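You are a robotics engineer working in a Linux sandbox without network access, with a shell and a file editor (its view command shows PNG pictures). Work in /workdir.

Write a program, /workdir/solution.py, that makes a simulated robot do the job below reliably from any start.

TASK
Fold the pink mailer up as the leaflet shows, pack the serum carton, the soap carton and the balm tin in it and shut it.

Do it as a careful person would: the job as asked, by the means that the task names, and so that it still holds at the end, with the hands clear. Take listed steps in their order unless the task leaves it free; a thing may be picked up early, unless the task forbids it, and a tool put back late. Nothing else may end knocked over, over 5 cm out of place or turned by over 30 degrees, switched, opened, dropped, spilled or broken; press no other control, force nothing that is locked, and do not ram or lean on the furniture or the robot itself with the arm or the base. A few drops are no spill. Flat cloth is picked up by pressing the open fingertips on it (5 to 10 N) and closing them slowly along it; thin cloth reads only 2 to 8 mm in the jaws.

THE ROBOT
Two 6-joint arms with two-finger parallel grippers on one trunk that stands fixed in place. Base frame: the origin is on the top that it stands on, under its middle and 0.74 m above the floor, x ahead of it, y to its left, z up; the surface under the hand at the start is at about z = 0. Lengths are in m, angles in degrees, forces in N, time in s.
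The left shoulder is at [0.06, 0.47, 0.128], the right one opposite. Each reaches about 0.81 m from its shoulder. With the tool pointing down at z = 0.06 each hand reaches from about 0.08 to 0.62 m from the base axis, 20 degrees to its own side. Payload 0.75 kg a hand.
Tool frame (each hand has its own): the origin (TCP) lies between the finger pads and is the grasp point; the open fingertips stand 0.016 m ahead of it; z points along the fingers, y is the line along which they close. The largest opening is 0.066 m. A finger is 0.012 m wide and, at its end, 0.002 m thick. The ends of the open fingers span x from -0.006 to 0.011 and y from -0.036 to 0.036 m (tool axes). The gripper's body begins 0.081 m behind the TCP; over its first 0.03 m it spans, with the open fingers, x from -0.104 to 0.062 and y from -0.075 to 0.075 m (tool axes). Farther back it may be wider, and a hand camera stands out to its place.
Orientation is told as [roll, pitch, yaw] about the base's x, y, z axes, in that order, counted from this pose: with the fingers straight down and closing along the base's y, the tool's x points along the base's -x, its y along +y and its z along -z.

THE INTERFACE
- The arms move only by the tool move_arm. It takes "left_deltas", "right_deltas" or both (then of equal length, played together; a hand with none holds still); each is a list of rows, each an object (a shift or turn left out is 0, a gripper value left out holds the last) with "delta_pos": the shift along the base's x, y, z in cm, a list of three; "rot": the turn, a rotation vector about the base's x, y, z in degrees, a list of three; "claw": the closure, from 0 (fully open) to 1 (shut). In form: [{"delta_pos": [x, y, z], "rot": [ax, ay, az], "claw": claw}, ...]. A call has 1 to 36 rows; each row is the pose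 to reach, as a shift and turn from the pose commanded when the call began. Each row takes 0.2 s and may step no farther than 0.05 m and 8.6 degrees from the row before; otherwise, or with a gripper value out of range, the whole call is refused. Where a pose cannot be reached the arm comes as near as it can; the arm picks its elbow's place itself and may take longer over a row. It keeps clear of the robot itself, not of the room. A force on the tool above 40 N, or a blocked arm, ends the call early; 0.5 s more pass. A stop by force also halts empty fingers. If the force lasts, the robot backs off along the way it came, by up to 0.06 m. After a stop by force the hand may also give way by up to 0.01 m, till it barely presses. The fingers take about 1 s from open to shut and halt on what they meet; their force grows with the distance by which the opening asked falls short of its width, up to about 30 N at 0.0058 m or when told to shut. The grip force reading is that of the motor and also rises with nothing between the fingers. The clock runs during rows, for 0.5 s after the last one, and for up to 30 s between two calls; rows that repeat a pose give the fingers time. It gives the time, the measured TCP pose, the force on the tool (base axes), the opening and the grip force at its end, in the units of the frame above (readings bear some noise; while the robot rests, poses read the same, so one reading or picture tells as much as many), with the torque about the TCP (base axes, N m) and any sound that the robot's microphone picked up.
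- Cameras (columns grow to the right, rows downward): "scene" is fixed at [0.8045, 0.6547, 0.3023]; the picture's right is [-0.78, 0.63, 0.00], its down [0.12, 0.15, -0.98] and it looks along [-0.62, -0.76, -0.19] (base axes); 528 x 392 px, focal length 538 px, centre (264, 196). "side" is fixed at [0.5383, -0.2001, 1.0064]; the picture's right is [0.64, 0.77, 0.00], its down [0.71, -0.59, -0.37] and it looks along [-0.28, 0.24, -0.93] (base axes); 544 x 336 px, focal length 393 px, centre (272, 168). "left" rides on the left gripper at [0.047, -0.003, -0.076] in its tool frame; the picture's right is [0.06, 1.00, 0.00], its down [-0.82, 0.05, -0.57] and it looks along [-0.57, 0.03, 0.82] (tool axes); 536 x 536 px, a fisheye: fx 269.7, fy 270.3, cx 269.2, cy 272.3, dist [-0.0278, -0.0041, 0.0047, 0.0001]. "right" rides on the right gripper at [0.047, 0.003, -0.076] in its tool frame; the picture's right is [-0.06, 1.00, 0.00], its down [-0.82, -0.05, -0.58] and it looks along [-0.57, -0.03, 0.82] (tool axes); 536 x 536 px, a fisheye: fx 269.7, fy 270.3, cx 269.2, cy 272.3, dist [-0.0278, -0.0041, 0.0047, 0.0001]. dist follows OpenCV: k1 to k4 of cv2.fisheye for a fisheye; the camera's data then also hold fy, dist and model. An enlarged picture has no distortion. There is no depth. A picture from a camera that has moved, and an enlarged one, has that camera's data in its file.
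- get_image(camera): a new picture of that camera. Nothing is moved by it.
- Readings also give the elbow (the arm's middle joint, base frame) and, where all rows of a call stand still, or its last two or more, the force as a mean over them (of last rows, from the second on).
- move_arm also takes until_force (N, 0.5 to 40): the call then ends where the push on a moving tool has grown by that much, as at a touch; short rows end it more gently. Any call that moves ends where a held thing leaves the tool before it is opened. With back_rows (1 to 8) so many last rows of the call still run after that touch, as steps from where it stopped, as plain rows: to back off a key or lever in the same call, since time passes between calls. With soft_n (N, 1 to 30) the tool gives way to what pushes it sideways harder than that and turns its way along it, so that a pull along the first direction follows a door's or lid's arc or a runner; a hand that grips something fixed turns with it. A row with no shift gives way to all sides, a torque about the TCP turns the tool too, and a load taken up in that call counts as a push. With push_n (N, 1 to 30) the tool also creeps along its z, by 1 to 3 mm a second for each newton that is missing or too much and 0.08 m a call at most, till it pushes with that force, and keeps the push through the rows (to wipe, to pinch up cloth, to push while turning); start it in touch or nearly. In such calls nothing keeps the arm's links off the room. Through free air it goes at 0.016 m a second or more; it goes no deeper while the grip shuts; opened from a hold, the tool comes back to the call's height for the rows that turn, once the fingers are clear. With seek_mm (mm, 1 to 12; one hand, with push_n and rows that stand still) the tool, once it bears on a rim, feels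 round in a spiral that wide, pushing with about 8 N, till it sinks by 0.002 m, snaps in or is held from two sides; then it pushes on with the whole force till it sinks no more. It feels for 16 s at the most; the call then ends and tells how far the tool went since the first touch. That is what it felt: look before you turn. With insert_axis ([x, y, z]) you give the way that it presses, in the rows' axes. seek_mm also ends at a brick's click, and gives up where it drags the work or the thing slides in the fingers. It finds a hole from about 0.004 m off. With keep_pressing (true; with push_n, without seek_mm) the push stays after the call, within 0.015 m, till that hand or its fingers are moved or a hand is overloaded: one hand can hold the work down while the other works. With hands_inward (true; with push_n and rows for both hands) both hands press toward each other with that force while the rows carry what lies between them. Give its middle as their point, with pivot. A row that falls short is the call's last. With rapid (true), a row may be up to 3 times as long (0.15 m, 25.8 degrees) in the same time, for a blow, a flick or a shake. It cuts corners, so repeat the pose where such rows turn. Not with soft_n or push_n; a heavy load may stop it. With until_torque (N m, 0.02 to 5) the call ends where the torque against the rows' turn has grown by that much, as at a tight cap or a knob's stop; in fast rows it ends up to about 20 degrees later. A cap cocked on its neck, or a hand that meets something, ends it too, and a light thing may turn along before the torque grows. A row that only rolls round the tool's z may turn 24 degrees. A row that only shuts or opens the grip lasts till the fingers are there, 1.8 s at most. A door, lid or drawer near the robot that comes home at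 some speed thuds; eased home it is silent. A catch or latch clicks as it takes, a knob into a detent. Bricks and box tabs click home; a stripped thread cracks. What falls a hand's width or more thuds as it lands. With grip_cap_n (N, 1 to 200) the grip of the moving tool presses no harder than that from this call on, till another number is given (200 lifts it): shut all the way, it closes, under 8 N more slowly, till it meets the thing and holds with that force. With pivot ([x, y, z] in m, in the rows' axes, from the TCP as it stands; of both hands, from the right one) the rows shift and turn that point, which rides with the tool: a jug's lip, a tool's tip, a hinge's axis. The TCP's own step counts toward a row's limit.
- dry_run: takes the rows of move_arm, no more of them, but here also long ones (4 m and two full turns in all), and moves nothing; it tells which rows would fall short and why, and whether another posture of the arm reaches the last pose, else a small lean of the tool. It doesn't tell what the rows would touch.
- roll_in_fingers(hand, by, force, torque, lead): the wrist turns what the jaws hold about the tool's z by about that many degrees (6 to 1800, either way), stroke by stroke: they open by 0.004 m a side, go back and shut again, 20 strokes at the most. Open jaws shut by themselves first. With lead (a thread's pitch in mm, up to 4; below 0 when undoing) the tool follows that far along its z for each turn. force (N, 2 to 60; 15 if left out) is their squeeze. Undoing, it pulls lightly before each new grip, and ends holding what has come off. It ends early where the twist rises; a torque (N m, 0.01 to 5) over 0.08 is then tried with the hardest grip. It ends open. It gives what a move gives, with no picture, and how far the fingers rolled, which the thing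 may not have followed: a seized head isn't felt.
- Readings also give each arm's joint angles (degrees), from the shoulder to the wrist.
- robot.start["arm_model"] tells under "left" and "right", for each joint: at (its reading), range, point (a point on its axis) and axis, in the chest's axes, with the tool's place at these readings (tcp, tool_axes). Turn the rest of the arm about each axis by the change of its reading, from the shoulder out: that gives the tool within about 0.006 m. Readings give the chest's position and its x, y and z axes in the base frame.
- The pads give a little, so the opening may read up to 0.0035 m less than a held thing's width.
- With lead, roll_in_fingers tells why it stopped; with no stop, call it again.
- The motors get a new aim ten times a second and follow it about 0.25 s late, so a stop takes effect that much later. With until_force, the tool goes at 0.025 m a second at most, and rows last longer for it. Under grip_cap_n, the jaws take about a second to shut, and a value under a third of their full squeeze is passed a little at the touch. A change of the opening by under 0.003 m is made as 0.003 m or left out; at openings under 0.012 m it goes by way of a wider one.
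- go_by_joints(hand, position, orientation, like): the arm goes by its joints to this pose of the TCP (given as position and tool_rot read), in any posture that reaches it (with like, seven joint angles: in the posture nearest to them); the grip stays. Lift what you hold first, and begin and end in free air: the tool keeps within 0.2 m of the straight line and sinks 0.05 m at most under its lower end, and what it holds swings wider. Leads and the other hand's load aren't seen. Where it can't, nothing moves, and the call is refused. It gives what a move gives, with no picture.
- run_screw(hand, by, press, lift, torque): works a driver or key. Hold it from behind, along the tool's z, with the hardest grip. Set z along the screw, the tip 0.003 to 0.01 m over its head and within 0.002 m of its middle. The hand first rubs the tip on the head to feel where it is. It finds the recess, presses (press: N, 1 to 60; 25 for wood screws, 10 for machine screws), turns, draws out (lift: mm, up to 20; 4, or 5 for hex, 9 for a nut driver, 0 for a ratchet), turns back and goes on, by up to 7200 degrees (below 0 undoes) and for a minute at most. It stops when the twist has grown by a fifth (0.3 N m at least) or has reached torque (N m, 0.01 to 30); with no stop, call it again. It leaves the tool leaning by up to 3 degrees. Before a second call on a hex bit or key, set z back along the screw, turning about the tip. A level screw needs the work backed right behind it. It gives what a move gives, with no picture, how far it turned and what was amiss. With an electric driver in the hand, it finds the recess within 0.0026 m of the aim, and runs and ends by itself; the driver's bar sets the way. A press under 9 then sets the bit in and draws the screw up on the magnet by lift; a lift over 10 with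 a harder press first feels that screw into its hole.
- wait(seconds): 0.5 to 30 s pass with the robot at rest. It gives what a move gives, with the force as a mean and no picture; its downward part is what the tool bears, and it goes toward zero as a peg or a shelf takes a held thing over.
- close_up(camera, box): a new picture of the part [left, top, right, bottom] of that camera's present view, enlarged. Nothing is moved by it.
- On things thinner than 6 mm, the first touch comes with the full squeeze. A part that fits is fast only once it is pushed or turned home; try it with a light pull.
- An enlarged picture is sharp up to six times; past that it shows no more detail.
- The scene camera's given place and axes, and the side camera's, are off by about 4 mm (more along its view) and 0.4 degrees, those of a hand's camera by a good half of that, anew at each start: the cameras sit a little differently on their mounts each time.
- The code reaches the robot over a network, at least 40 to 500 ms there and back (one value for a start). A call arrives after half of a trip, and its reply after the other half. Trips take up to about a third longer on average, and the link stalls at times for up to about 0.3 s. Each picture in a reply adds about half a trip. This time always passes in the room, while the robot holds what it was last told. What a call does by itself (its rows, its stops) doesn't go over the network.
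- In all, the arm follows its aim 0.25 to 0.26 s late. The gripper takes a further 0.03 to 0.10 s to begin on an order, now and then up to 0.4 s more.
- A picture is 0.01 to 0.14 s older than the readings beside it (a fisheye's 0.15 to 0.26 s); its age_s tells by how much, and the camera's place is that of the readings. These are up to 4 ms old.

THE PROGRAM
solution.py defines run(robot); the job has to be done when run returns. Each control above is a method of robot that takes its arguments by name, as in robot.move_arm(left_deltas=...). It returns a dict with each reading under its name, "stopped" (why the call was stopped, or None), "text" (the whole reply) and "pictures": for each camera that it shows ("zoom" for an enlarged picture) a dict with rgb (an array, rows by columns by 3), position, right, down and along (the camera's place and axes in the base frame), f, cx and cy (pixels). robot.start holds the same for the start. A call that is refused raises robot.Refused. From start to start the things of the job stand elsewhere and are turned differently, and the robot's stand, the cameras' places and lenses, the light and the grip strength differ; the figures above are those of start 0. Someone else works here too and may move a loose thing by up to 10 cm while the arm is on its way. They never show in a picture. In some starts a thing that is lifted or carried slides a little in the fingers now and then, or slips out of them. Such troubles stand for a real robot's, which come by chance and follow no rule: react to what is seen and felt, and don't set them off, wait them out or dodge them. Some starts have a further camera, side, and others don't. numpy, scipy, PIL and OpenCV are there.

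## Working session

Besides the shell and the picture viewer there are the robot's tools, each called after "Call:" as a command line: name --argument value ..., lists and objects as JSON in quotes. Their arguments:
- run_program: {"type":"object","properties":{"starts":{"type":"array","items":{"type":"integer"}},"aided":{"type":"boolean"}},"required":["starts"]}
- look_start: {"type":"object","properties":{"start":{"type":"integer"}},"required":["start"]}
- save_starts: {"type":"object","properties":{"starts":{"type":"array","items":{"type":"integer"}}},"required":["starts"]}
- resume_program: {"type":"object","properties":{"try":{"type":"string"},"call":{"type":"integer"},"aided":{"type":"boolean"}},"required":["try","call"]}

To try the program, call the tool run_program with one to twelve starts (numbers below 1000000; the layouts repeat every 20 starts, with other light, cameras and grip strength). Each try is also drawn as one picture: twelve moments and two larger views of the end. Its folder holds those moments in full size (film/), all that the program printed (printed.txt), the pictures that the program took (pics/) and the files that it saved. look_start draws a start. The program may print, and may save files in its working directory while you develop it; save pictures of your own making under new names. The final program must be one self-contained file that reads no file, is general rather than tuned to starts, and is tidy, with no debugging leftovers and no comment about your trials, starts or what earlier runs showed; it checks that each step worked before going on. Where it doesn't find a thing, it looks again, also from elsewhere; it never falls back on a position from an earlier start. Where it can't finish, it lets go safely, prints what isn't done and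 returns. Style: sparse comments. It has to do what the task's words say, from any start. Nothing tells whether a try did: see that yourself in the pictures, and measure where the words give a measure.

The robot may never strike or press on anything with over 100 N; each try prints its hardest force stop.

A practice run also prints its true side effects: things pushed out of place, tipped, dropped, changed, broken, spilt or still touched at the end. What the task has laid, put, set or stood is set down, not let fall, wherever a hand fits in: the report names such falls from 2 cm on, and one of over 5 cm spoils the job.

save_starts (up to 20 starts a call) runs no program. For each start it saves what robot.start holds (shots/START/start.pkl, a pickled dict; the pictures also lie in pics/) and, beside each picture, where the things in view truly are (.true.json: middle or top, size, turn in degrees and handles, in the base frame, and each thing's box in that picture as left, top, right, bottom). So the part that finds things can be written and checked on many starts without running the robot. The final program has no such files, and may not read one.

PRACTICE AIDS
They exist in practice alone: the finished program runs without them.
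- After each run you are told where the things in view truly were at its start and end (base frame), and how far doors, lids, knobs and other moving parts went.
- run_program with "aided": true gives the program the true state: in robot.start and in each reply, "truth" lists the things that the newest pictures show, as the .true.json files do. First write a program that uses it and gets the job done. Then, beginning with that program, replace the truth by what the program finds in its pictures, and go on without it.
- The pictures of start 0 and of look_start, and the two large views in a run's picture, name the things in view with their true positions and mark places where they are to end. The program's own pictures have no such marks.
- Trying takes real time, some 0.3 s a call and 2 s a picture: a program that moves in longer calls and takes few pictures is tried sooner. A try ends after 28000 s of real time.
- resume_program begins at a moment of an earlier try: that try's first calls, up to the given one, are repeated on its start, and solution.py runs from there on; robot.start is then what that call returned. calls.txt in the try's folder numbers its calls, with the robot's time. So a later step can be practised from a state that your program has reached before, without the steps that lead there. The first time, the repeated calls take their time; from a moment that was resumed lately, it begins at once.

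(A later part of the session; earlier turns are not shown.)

```bash
cd /workdir && sed -n 1140,1675p solution.py
```

```text
        self.go(**{h: [self.astride(h, 0, 30, 6)]})

    def let_side_go(self, h):
        self.go(hold=3, **{h: [self.aim(h).but(push=0 * UP), self.aim(h).but(width=24, push=0 * UP)]})
        self.rise(h, 90)

    def clear_wall(self, u):
        """Sinks the fingers astride the left wall and spreads them, which pushes away what lies against it."""
        def at(width, z): return self.astride('left', width, z).moved(vec(np.clip(u - ALONG_WALL, -6, 9), 0, 0))
        self.rise('left', 100)
        self.travel(left=[at(26, 110), at(26, 75)])
        self.rig.settle('left')
        self.go(step=5, hold=3, left=[at(26, 55), at(11, 50), at(11, 14), at(54, 14)])
        self.go(step=15, left=[at(44, 100)])

    # The lid

    def on_tuck(self, h, angle, width=0, down=0., back=0.):
        s = SIDE[h]
        axes = along(vec(cos(35), -s * sin(35), 0), vec(sin(35), s * cos(35), 0))
        return on_panel(Pose(vec(-250, 10 * s, 1.5) - back * axes[:, 2], axes, width), 'tuck', tuck=angle).but(push=-down * UP)

    def take_tuck(self, h, angle):
        self.travel(**{h: [self.on_tuck(h, angle, 40, back=130), self.on_tuck(h, angle, 40, back=70)]})
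        self.go(step=15, **{h: [self.on_tuck(h, angle, 40)]})
        self.rig.settle(h)
        self.go(hold=5, **{h: [self.on_tuck(h, angle)]})

    def crease_tuck(self, h):
        self.go(hold=2, **{h: [self.on_tuck(h, a, 0, 8) for a in range(0, 106, 5)]})
        self.go(**{h: [self.on_tuck(h, a, 0, 8) for a in range(100, 54, -5)]})

    def leave_tuck(self, h, angle):
        self.go(hold=2, **{h: [self.on_tuck(h, angle), self.on_tuck(h, angle, 24)]})
        self.go(**{h: [self.on_tuck(h, angle, 24, back=110)]})

    def on_wing(self, h, angle, force=0.):
        s, width = SIDE[h], 12 + 40 * max(sin(angle), 0)
        at = vec(40 * sin(angle) - 59.5 - width / 2, s * (89 + 40 * cos(angle)), 119)
        return Pose(at, ori(-87 * s, 68), width, force * vec(max(cos(angle), 0), -s * sin(angle), 0))

    def pinch_wing(self, h):
        """Brings the wing round with one finger and pinches it against the lid."""
        start = self.on_wing(h, -45)
        self.travel(**{h: [start.moved(vec(30, 95 * SIDE[h], 50)), start.moved(vec(0, 45 * SIDE[h], 5)), start]})
        self.rig.settle(h, tries=2)
        self.against(h, [self.on_wing(h, a, np.interp(a, [-10, 15], [0, 2.5])) for a in range(-41, 156, 7)], step=8)
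        self.against(h, [self.on_wing(h, 180).moved(vec(8, 0, 0)).but(width=0)], hold=5)

    def leave_wing(self, h):
        path = [self.on_wing(h, a) for a in range(165, 74, -10)]
        self.go(step=8, **{h: path + [path[-1].moved(vec(0, 60 * SIDE[h], 25))]})

    def shut_lid(self):
        """One finger bends the tuck under and the other brings the lid down, with the left hand behind the box."""
        def spot(panel, u, tuck, lid, force, off=0.):
            return on_panel(Pose(vec(u, 15, -off), DOWN, 0, force * UP), panel, tuck=tuck, lid=lid)

        def held(tip, finger, slope, width, push):
            return Pose(tip - finger * width / 2 * vec(cos(slope), 0, -sin(slope)), Ry(slope) @ ori(90, 15), width, push)

        def bending(tuck, off=0.):
            front = spot('tuck', -263, tuck, 0, np.interp(tuck, [55, 105], [0, 5]), off)
            return held(front.at, 1, np.interp(tuck, [60, 107], [-5, -22]), np.interp(tuck, [60, 107], [46, 35]), front.push)

        def corner(lid):
            front = spot('tuck', -263, 107, lid, 5)
            rear = spot('lid', np.interp(lid, [0, 50], [-216, -203]), 107, lid, min(lid / 10, 3))
            way = front.at - rear.at
            return held(front.at, 1, atan(-way[2], way[0]), np.linalg.norm(way), front.push + rear.push)

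        def pressing(lid, slope, width, force, off=0.):
            rear = spot('lid', -203, 90, lid, force, off)
            return held(rear.at, -1, slope, width, rear.push)

        def both(path, hold=0):
            self.go(step=6, hold=hold, right=path, left=[stop.but(push=vec(max(.2 * to.push[2] - to.push[0], 0), 0, 0)) for to in path])

        stop = Pose(vec(-63, 32, 45), ori(-47 - np.clip(self.place[2], -8, 8), 72), 0)
        self.travel(left=[stop.moved(vec(-30, 160, 80)), stop.moved(vec(-20, 40, 15)), stop.moved(vec(-6, 0, 0))],
                    right=[bending(40, 25).moved(vec(0, -150, 40)), bending(40, 25), bending(40, 4)])
        self.rig.settle(*HANDS)
        both([bending(t) for t in range(44, 108, 7)])
        both([corner(a) for a in range(2, 69, 3)])
        both([pressing(68, 24, 48, 4), pressing(69, 20, OPEN, 4)], 1)
        both([pressing(a, np.interp(a, [70, 85], [18, 0]), OPEN, 5) for a in range(71, 91, 2)] + [pressing(90, 0, OPEN, 9)], 10)
        both([pressing(90, 0, OPEN, 0), pressing(90, 0, OPEN, 0, 20)])
        self.go(left=[stop.moved(vec(-20, 40, 10)), stop.moved(vec(-45, 140, 60))])


# ---------------------------------------------------------------- the job

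AHEAD = vec(1, 0, 0)
FOOT = 47.   # the radius of the trunk's foot
RIM_HALF = vec(60, 94.5)


def lookout(h, u, z=160): return Pose(vec(u, 165 * SIDE[h], z), inward(h, 18))


class Job(Hands):
    def __init__(self, rig, place):
        super().__init__(rig, place)
        self.holding = None

    def loose(self):
        """A raised back wall that no side wall holds springs back, and the lid's weight then tips the floor up."""
        return ('floor', 'back', 'lid') if self.angles.get('back', 0) > 10 and not self.closed(1) else ()

    def measure(self, h, *names):
        """Takes the mailer's place and the named angles from this hand's picture and the scene camera's, if they show it."""
        before = Shape(self.place, self.angles)
        centre = vec(*self.place[:2], 85 if self.angles.get('back', 0) > 60 else 40)
        view = self.rig.look(h)
        shape = follow(before, [view, self.rig.zoom(centre, 155)], names)
        if shape.fit < .72:
            views = [view, self.rig.zoom(centre, 280)]
            moved = follow(before, views, names, 112, 32, 8)
            shape = moved if moved.fit > shape.fit + .05 else shape
            if self.loose():
                more = tuple(dict.fromkeys(self.loose() + names))
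                swung = follow(before, views, more)
                shape, names = (swung, more) if swung.fit > shape.fit + .1 else (shape, names)
        if shape.fit > .55:
            self.place = shape.place
            for name in names:
                self.angles.update({part: shape.angles[part] for part in guesses(name)[0]})
        return shape.fit > .55

    def see(self, h, *names):
        """Looks at the mailer from this hand's side; where that fails, from other places."""
        self.rise(h, 135)
        spot = lookout(h, -25 if any(name[0] == 'back ear' for name in names) else 25)
        if np.linalg.norm(self.aim(h).at - spot.at) > (12 if names else 60):
            self.travel(hold=2, **{h: [spot]})
        if self.measure(h, *names):
            return
        for u, z in ((40, 215), (-10, 190)):
            self.travel(hold=2, **{h: [lookout(h, u, z)]})
            if self.measure(h, *names):
                return
        raise Stuck('the mailer cannot be made out')

    def make_room(self, h):
        self.rise(h, 135)
        self.rig.travel(**{h: [Pose(vec(300, 220 * SIDE[h] - 80, 190), inward(h, 10))]})

    def bend(self, crease):
        """How far a crease stands bent; for a side wall, its three together."""
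        return sum(self.angles.get(name, 0) for name in (side_wall(crease[1], 0, 0, 0) if crease[0] == 'outer' else [crease]))

    def closed(self, s): return self.angles.get(('outer', s), 0) > 80

    def square(self, slack=(7, 7, 2.5)):
        """Slides the mailer to where both hands reach all of it and the trunk's foot is not over it."""
        for _ in range(3):
            (p, R), flat = placed(self.place), self.bend(('outer', 1)) < 12
            free = np.linalg.norm(p + RIM @ R.T, axis=1).min() > FOOT or self.angles.get('back', 0) > 10
            if free and (abs(self.place - FOLD_PLACE) * [1, 1, flat] < slack).all():
                return
            self.release()
            for h in HANDS:
                self.rise(h, 135)
            if flat:
                for h in HANDS:
                    self.pin(h, Pose(vec(30, 132 * SIDE[h], 0), inward(h, 14), 0), 6, 90)
                self.drag(HANDS, FOLD_PLACE)
                self.rise('left', 135)
            else:
                self.pin('right', Pose(vec(-10, -39, 0), inward('right', 10, 180), 0), 6, 135)
                self.drag(['right'], np.r_[FOLD_PLACE[:2], self.place[2]])
            self.see('right')

    def hold(self, h, u, v, axes):
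        if self.holding != (h, u, v):
            near = self.aim(h).at[2] < 30
            self.rise(h, 22)
            self.pin(h, Pose(vec(u, v, 0), axes, 0), 24, 18 if near else 130)
            self.holding = h, u, v
            self.see(other(h))
            if np.linalg.norm(self.pose(h).at[:2] - [u, v]) > 14:
                raise Stuck('the mailer has moved under the fingers')

    def hold_behind_front(self): self.hold('left', -18, -22, ori(-35, 38, 90))

    def lift_front(self):
        """The first, small lift leaves a gap under the edge, so that the finger gets under it for the second."""
        self.hold_behind_front()
        self.lift('right', vec(59, -28, 0), AHEAD, 61.3, 11, 34, 58)
        self.angles['front'] = 25
        self.see('right', 'front')

    def fold_front(self):
        self.hold_behind_front()
        self.fold('right', vec(59, -22, 0), AHEAD, 61.3, ori(150, 45, 90), 0, 166, 9, 10)
        self.angles.update({'front': 96, ('front ear', 1): -45, ('front ear', -1): -45})
        self.see('right', 'front')

    def hold_beside(self, h, u):
        self.hold(other(h), u, *((45, ori(-65, 35, 90)) if h == 'right' else (-39, inward('right', 10, 180))))

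    def lift_back_ear(self, h):
        self.hold_beside(h, -84)
        self.lift(h, vec(-84, 94.5 * SIDE[h], 0), vec(0, SIDE[h], 0), 55.8, 7, 62)
        self.angles['back ear', SIDE[h]] = 25
        self.see(h, ('back ear', SIDE[h]))

    def fold_back_ear(self, h):
        self.hold_beside(h, -84)
        self.fold(h, vec(-84, 94.5 * SIDE[h], 0), vec(0, SIDE[h], 0), 55.8, inward(h, 32), 46, 173, 2)
        self.angles['back ear', SIDE[h]] = 92
        self.see(h, ('back ear', SIDE[h]))

    def fold_front_ear(self, h):
        self.hold_for_side(h)
        self.sweep_front_ear(h)
        self.crease_front_ear(h)
        self.angles.update({('front ear', SIDE[h]): 94, 'front': 88})
        self.see(h, 'front', ('front ear', SIDE[h]))

    def hold_for_side(self, h):
        if h == 'left':
            self.hold_beside(h, -24)
        else:
            self.hold_box()

    def hold_box(self):
        if self.holding != 'wall':
            self.take_side('left')
            self.holding = 'wall'
            self.gripping('left', 5, 14, 'the side wall')
            self.see('right')

    def lift_side(self, h):
        s = SIDE[h]
        self.hold_for_side(h)
        self.lift(h, vec(0, 162.5 * s, 0), vec(0, s, 0), 62.7, 9, 70)
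        self.angles.update(side_wall(s, 0, 0, 23))
        self.see(h, ('outer', s))

    def crease_side(self, h):
        s = SIDE[h]
        self.hold_for_side(h)
        self.raise_side(h)
        self.crease_top(h)
        self.angles.update(side_wall(s, 41, 54, 26))
        self.see(h, ('outer', s))

    def hold_back_wall(self):
        if self.holding != 'back ear':
            self.holding = None
            self.see('right', *self.loose())
            self.raise_back_wall(self.angles.get('back', 0))
            self.holding = 'back ear'
            self.angles.update(back=90, floor=0)
        self.gripping('right', .6, 6, 'the back ear')
        self.see('left', 'back')
        if self.angles['back'] < 70:
            raise Stuck('the back wall does not stand')
        self.angles['back'] = 90

    def release(self):
        if self.holding == 'back ear':
            self.leave_back_ear()
            if not self.closed(1):
                self.angles['back'] = .55 * self.angles['back'] - 5
        elif self.holding == 'wall':
            self.let_side_go('left')
        elif self.holding in (('tuck', 'left'), ('tuck', 'right')):
            self.leave_tuck(self.holding[1], self.angles.get('tuck', 0))
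        elif self.holding == 'item' and self.rig.width('left') > 15:
            self.put_back()
        self.holding, self.rig.carrying = None, False

    def close_side(self, h):
        s = SIDE[h]
        self.hold_back_wall() if h == 'left' else self.hold_box()
        self.rig.heard = 0
        self.roll_side(h)
        self.leave_side(h)
        self.angles.update(side_wall(s, 90, 85, 95))
        self.see(h, ('outer', s))
        if not self.closed(s):
            self.crease_top(h)

    def lock_side(self, h):
        """Each of the wall's two tabs clicks as it goes home; if they do not, the wall is rolled over again."""
        s = SIDE[h]
        for _ in range(3):
            if self.closed(s):
                if h == 'left':
                    self.make_room('left')
                    self.release()
                    self.see('right')
                self.seat_side('right', s)
                self.see('right', ('outer', s))
                if self.closed(s) and self.rig.heard >= 2:
                    return
            self.close_side(h)
        raise Stuck('the tabs do not go home')

    def bring_box(self):
        for _ in range(3):
            if (abs(self.place - PACK_PLACE) < [16, 14, 9]).all():
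                return
            self.hold_box()
            self.make_room('right')
            self.drag(['left'], PACK_PLACE)
            self.release()
            self.see('left')
        raise Stuck('the box is not where it is to be packed')

    def firm_side(self):
        """Till the second side wall stood, the sagging back wall's ear has kept the first one from going right down."""
        self.bring_box()
        self.seat_side('left', 1)
        self.see('left', ('outer', 1))

    def gripping(self, h, least, most, what):
        if not least < self.rig.width(h) < most:
            raise Stuck('%s is not between the fingers' % what)

    def spot(self, item): return spotted(item, self.rig.look('left'))

    def find(self, item):
        for x, y, yaw in ((265, 215, 80), (330, 130, 40), (300, 320, 70), (275, 10, 0), (360, 40, 20), (230, 250, 90)):
            self.rise('left', 135)
            self.rig.travel(hold=2, left=[Pose(vec(x, y, 150), Rz(yaw) @ ori(180, 8, 180))])
            found = self.spot(item)
            if found:
                return found
        raise Stuck('the %s is nowhere to be seen' % item.name)

    def rate_in_box(self, item):
        p, R = placed(self.place)
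        return Finder(item, self.rig.look('left')).climb(p + R @ [*item.spot, CARD], R, (1, 1, 0, 0, 0, 1))[0]

    def grip_for(self, item, p, R):
        """The item as it is to be held, and the pose for that. In the box or close by, the hand keeps off its walls and lid."""
        u, v, _ = self.local(Pose(p, R)).at
        near = (abs(vec(u, v)) < RIM_HALF + 65).all()
        if item.round and near and u < 12:
            item = item._replace(lean=19, spot=(2, 46))
        yaw = np.interp(p[1], [130, 190], [0, 70]) if item.round else (atan(R[1, 0], R[0, 0]) + 62) % 180 - 62
        grip = self.local(item.grip.within(p, Rz(min(yaw, 104))))
        if near:
            tilt = np.interp(abs(v), [20, 45, 94, 95], [0, 8, 8, -8]) * np.sign(v)
            grip = Pose(grip.at + 2 * UP, Rx(tilt) @ grip.axes, item.size[1] + 11)
        return item, grip.within(*placed(self.place))

    def cramped(self, take):
        """Whether a wall of the box is in the way of the fingers."""
        grip = self.local(take)
        beyond, reach = abs(grip.at[:2]) - RIM_HALF, abs(grip.axes[:2, :2]) @ [20, grip.width / 2 + 17]
        return (beyond < reach).all() and not (beyond < -reach).all()

    def reach_for(self, item):
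        """Brings the open fingers over the item till it is seen to lie right under them; gives the item as it lies and the pose
        to grip it at. There is no pose where it has fallen into the box out of the fingers' reach."""
        found, sweeps = self.find(item), 0
        for _ in range(10):
            (way, take), aim = self.grip_for(*found), self.rig.arms['left'].aim
            off, blocked = np.linalg.norm((aim.at - take.at)[:2]), self.cramped(take)
            if off > 15 or aim.at[2] > 140:
                self.rise('left', 100)
                self.rig.travel(left=[take.moved(95 * UP)] + [take.moved(38 * UP)] * (not blocked))
            elif blocked:
                u, v = self.local(take).at[:2]
                if (abs(vec(u, v)) < RIM_HALF).all() and (v < 30 or sweeps == 2):
                    return way, None
                if sweeps == 2:
                    break
                self.clear_wall(u)
                self.see('left')
                found, sweeps = self.find(item), sweeps + 1
                continue
            elif off > 7 or aim.at[2] > 70:
                self.rig.travel(left=[take.moved(38 * UP)])
            else:
                return way, take
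            self.rig.settle('left', tries=1)
            found = self.spot(item) or self.find(item)
        raise Stuck('the %s cannot be got at' % item.name)

    def slide_of(self, item):
        """How far the held item has slid along its length and its height."""
        hand, grip = self.rig.pose('left'), item.grip
        R = hand.axes @ grip.axes.T
        p = hand.at - R @ grip.at
        rating, now, _ = Finder(item, self.rig.look('left')).climb(p, R, (1, 0, 1, 0, 1, 0))
        slide = R.T @ (now - p) * (rating > .5)
        return np.clip(slide - np.clip(slide, -2, 2), -14, 14)

    def put_back(self):
        rig, held = self.rig, self.taken.but(width=0)
        if np.linalg.norm((rig.pose('left').at - held.at)[:2]) > 15:
            self.rise('left', 100)
            rig.travel(left=[held.moved(90 * UP)])
        rig.go(step=10, left=[held])
        rig.go(hold=3, left=[self.taken])
        self.rise('left', 100)

    def pack(self, item):
        self.bring_box()
        self.make_room('right')
        item, take = self.reach_for(item)
        if not take:
            return self.see('left')
        rig, wide, self.taken = self.rig, item.size[1], take
        rig.go(step=10, left=[take.moved((item.size[2] - 3) * UP)])
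        rig.settle('left')
        rig.go(step=10, left=[take])
        rig.go(hold=5, left=[take.but(width=0)])
        self.holding, rig.carrying = 'item', True
        self.gripping('left', wide - 5, wide + 3, 'the ' + item.name)
        held = item.grip.but(width=0)
        put = held.within(vec(*item.spot, CARD + wide / 2 * abs(sin(item.tilt))), Rx(item.tilt))
        rig.go(step=15, left=[take.moved(80 * UP).but(width=0)])
        gate = [held.moved(vec(35, 175, 95)), held.moved(vec(item.spot[0] + 5, 140, 90))] * int(self.aim('left').at[1] > 150)
        self.travel(left=gate + [put.moved(vec(5, 10, 85))])
        if not self.measure('left'):
            raise Stuck('the box cannot be made out')
        put = put.moved(-self.slide_of(item))
        self.gripping('left', wide - 5, wide + 3, 'the ' + item.name)
        self.go(step=15, left=[put.moved(70 * UP), put.moved(30 * UP)])
        rig.settle('left')
        self.go(step=6, left=[put.moved(-UP)])
        self.holding, rig.carrying = None, False
        self.go(hold=3, left=[put.but(width=wide + 5)])
        self.go(step=15, hold=1, left=[put.moved(by).but(width=wide + 5) for by in (60 * UP, vec(15, 15, 95))])
        if self.rate_in_box(item) < .4:
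            raise Stuck('the %s is not in the box' % item.name)
        self.see('left')

    def hold_tuck(self, h):
        if self.holding != ('tuck', h):
            self.take_tuck(h, self.angles.get('tuck', 0))
            self.holding = 'tuck', h
            self.gripping(h, .6, 6, 'the tuck flap')
            self.go(**{h: [self.aim(h).but(push=-8 * UP)]})

    def fold_tuck(self):
        self.bring_box()
        self.hold_tuck('left')
        self.crease_tuck('left')
        self.angles['tuck'] = 55
        self.see('right', 'tuck')

    def fold_wing(self, h):
        self.hold_tuck(other(h))
        if h == 'left':
            self.see(h)
        self.pinch_wing(h)
        self.leave_wing(h)
        self.angles['wing', SIDE[h]] = 96
        self.see(h, ('wing', SIDE[h]))
        self.release()
        self.see(other(h))

    def shut(self):
        self.shut_lid()
        self.angles['lid'] = 90
        self.see('right', 'lid')

    def stages(self):
        """In the leaflet's order: the action, its argument, and the crease that has to stand at so many degrees after it."""
        yield self.square, None, None, 0
        yield self.lift_front, None, 'front', 13
        yield self.fold_front, None, 'front', 84
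        for h in ('right', 'left'):
            yield self.lift_back_ear, h, ('back ear', SIDE[h]), 14
            yield self.fold_back_ear, h, ('back ear', SIDE[h]), 82
        for h in HANDS:
            yield self.fold_front_ear, h, ('front ear', SIDE[h]), 80
            yield self.lift_side, h, ('outer', SIDE[h]), 14
            yield self.crease_side, h, ('outer', SIDE[h]), 92
            yield self.close_side, h, ('outer', SIDE[h]), 250
            yield self.lock_side, h, None, 0
        yield self.firm_side, None, None, 0
        for item in ITEMS:
            yield self.pack, item, None, 0
        yield self.fold_tuck, None, 'tuck', 28
        for h in ('right', 'left'):
            yield self.fold_wing, h, ('wing', SIDE[h]), 84
        yield self.shut, None, 'lid', 82

    def let_go(self):
        """Opens both hands and draws them back the way their fingers point."""
        self.release()
        for h in HANDS:
            self.rig.limit_grip(h)
            now = self.pose(h)
            if now.at[2] < 150:
                now = now.but(width=min(now.width + 16, OPEN))
                back = now.moved(-70 * now.axes[:, 2])
                self.go(hold=3, **{h: [now]})
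                self.go(step=15, **{h: [back, back.moved(max(140 - back.at[2], 0) * UP)]})

    def do(self, action, argument, crease, least):
        """Tries a step till it is seen to have worked."""
        why = None
        for self.effort in (1, 1.12, 1.24, 1.12, 1.35, 1, 1.24, .9, 1.12):
            try:
                if why:
                    print('Starting a step anew, as', why)
                    self.let_go()
                    self.see('right', *[crease] * bool(crease))
                    if crease and self.bend(crease) >= least:
                        return
                why = None
                if not self.closed(1):
                    self.square((18, 18, 7))
                action(*[argument] * bool(argument))
                if not crease or self.bend(crease) >= least:
                    return
            except Stuck as trouble:
                why = str(trouble)
        raise Stuck(why or 'the card did not keep its fold')


def run(robot):
    rig, job, todo = Rig(robot), None, ['folding, packing and shutting the mailer']
    try:
        job = Job(rig, calibrate(rig))
        job.see('right')
        stages = list(job.stages())
        todo = [' '.join(filter(None, (action.__name__.replace('_', ' '), getattr(what, 'name', what)))) for action, what, *_ in stages]
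        for stage in stages:
            job.do(*stage)
            todo.pop(0)
        print('The mailer is folded, packed and shut.')
    except Stuck as trouble:
        print('Stopped, as %s. Not done: %s.' % (trouble, ', '.join(todo)))
        if job:
            with contextlib.suppress(Stuck):
                job.let_go()
```

```bash
cd /workdir && for r in 084_start201 083_start190; do echo $r; ls runs/$r/pics | grep '_left.png' | tail -32 | tr '\n' ' '; echo; done
cat > /tmp/leftsheet.py <<'E'
import glob,sys,cv2,numpy as np
r,a,b,out=sys.argv[1],int(sys.argv[2]),int(sys.argv[3]),sys.argv[4]
fs=sorted(glob.glob(f'/workdir/runs/{r}/pics/*_left.png'))[a:b]
ims=[]
for f in fs:
    im=cv2.resize(cv2.imread(f),(266,266),interpolation=cv2.INTER_AREA)
    cv2.putText(im,f.split('/')[-1][:-4],(4,16),0,.5,(0,255,255),1); ims.append(im)
while len(ims)%6: ims.append(0*ims[0])
cv2.imwrite(out,np.vstack([np.hstack(ims[i:i+6]) for i in range(0,len(ims),6)]))
E
python3 /tmp/leftsheet.py 084_start201 -28 -4 /tmp/s201.png; python3 /tmp/leftsheet.py 083_start190 -28 -4 /tmp/s190.png
```

```text
084_start201
211_left.png 218_left.png 232_left.png 246_left.png 266_left.png 286_left.png 305_left.png 417_left.png 429_left.png 433_left.png 436_left.png 444_left.png 446_left.png 454_left.png 458_left.png 462_left.png 465_left.png 473_left.png 475_left.png 483_left.png 486_left.png 491_left.png 494_left.png 510_left.png 513_left.png 523_left.png 525_left.png 531_left.png 534_left.png 556_left.png 565_left.png 575_left.png 
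083_start190
198_left.png 206_left.png 219_left.png 234_left.png 255_left.png 271_left.png 290_left.png 400_left.png 412_left.png 416_left.png 418_left.png 426_left.png 428_left.png 436_left.png 439_left.png 443_left.png 445_left.png 458_left.png 461_left.png 471_left.png 473_left.png 481_left.png 484_left.png 488_left.png 490_left.png 496_left.png 498_left.png 507_left.png 510_left.png 536_left.png 545_left.png 555_left.png 
```

View /tmp/s201.png

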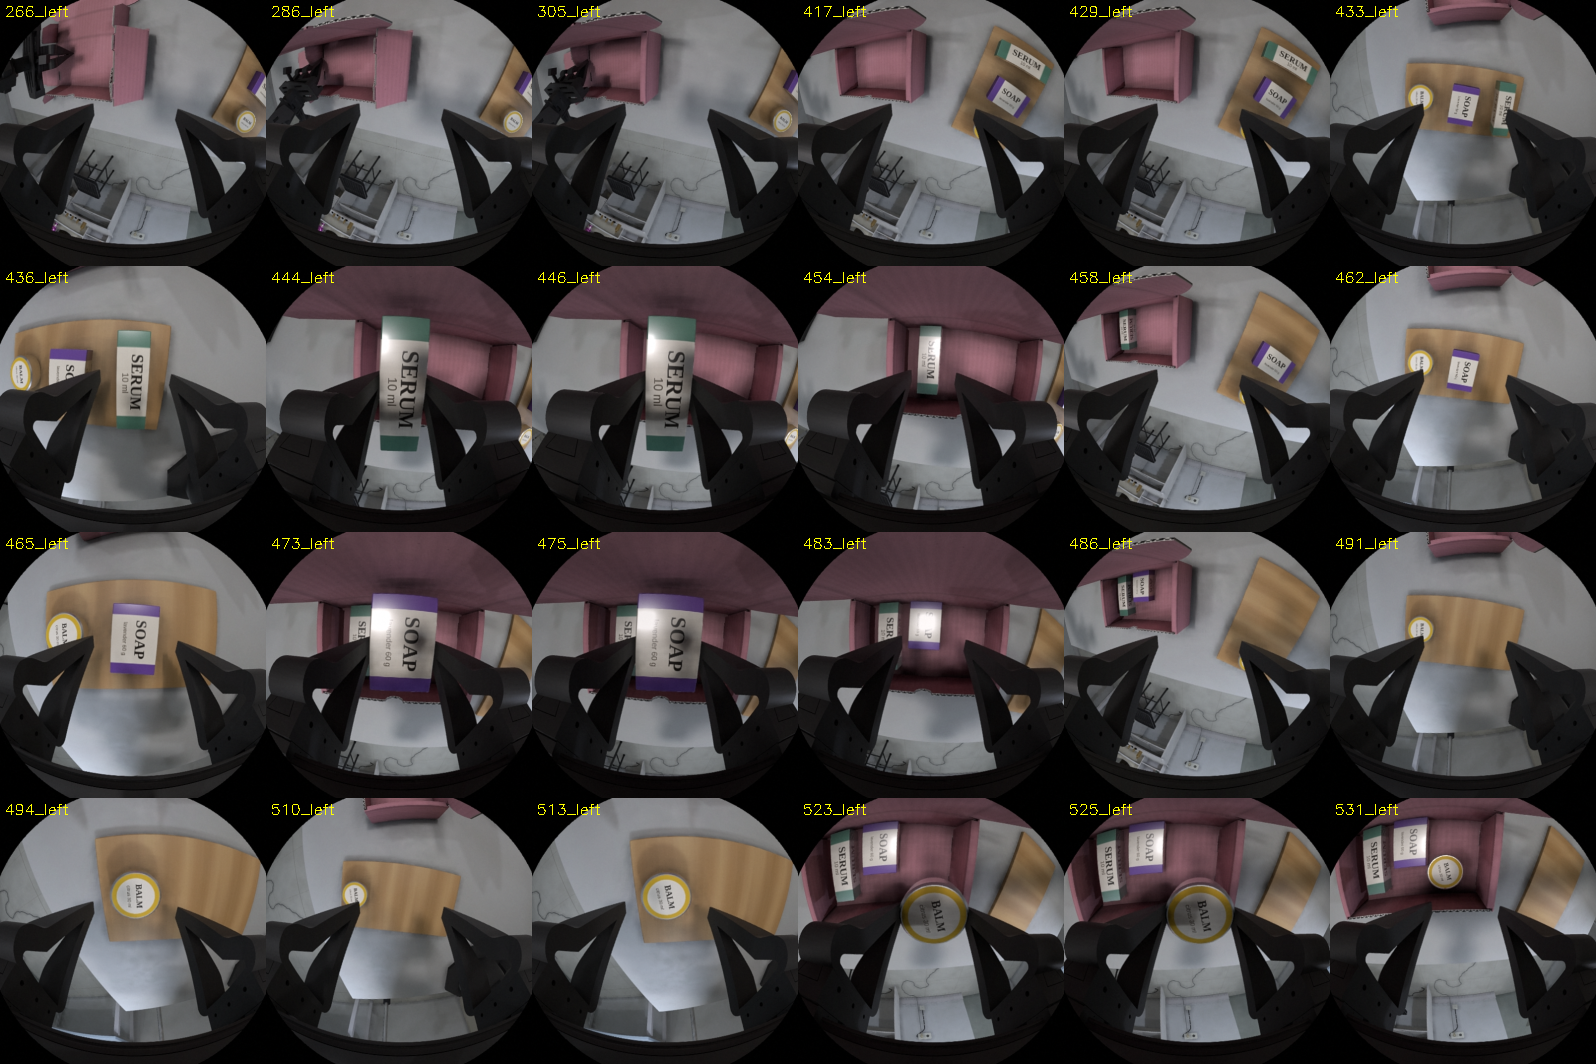

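View /tmp/s190.png

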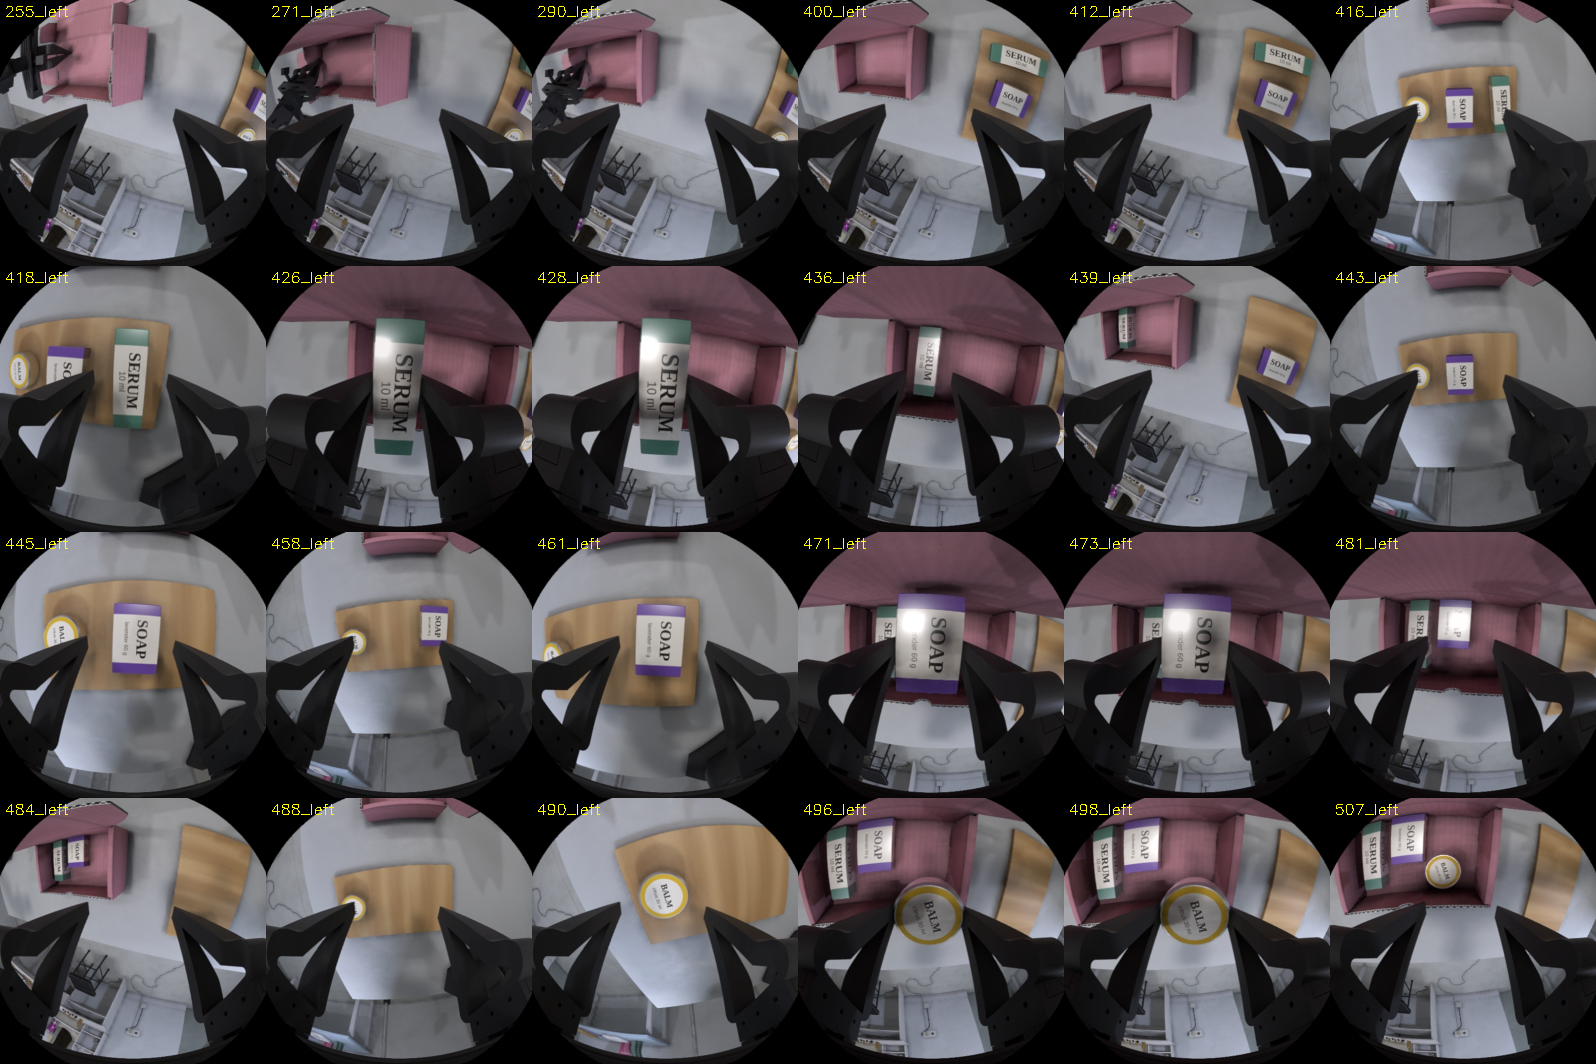

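```bash
cd /workdir && cmp solution.py runs/084_start218/solution.py && cmp solution.py runs/083_start180/solution.py && echo "same file as tried" && grep -E "^(import|from) " solution.py
```

```text
same file as tried
import contextlib
import re
from typing import NamedTuple
import cv2
import numpy as np
from scipy import ndimage as ndi
from scipy.optimize import least_squares
from scipy.spatial.transform import Rotation
```

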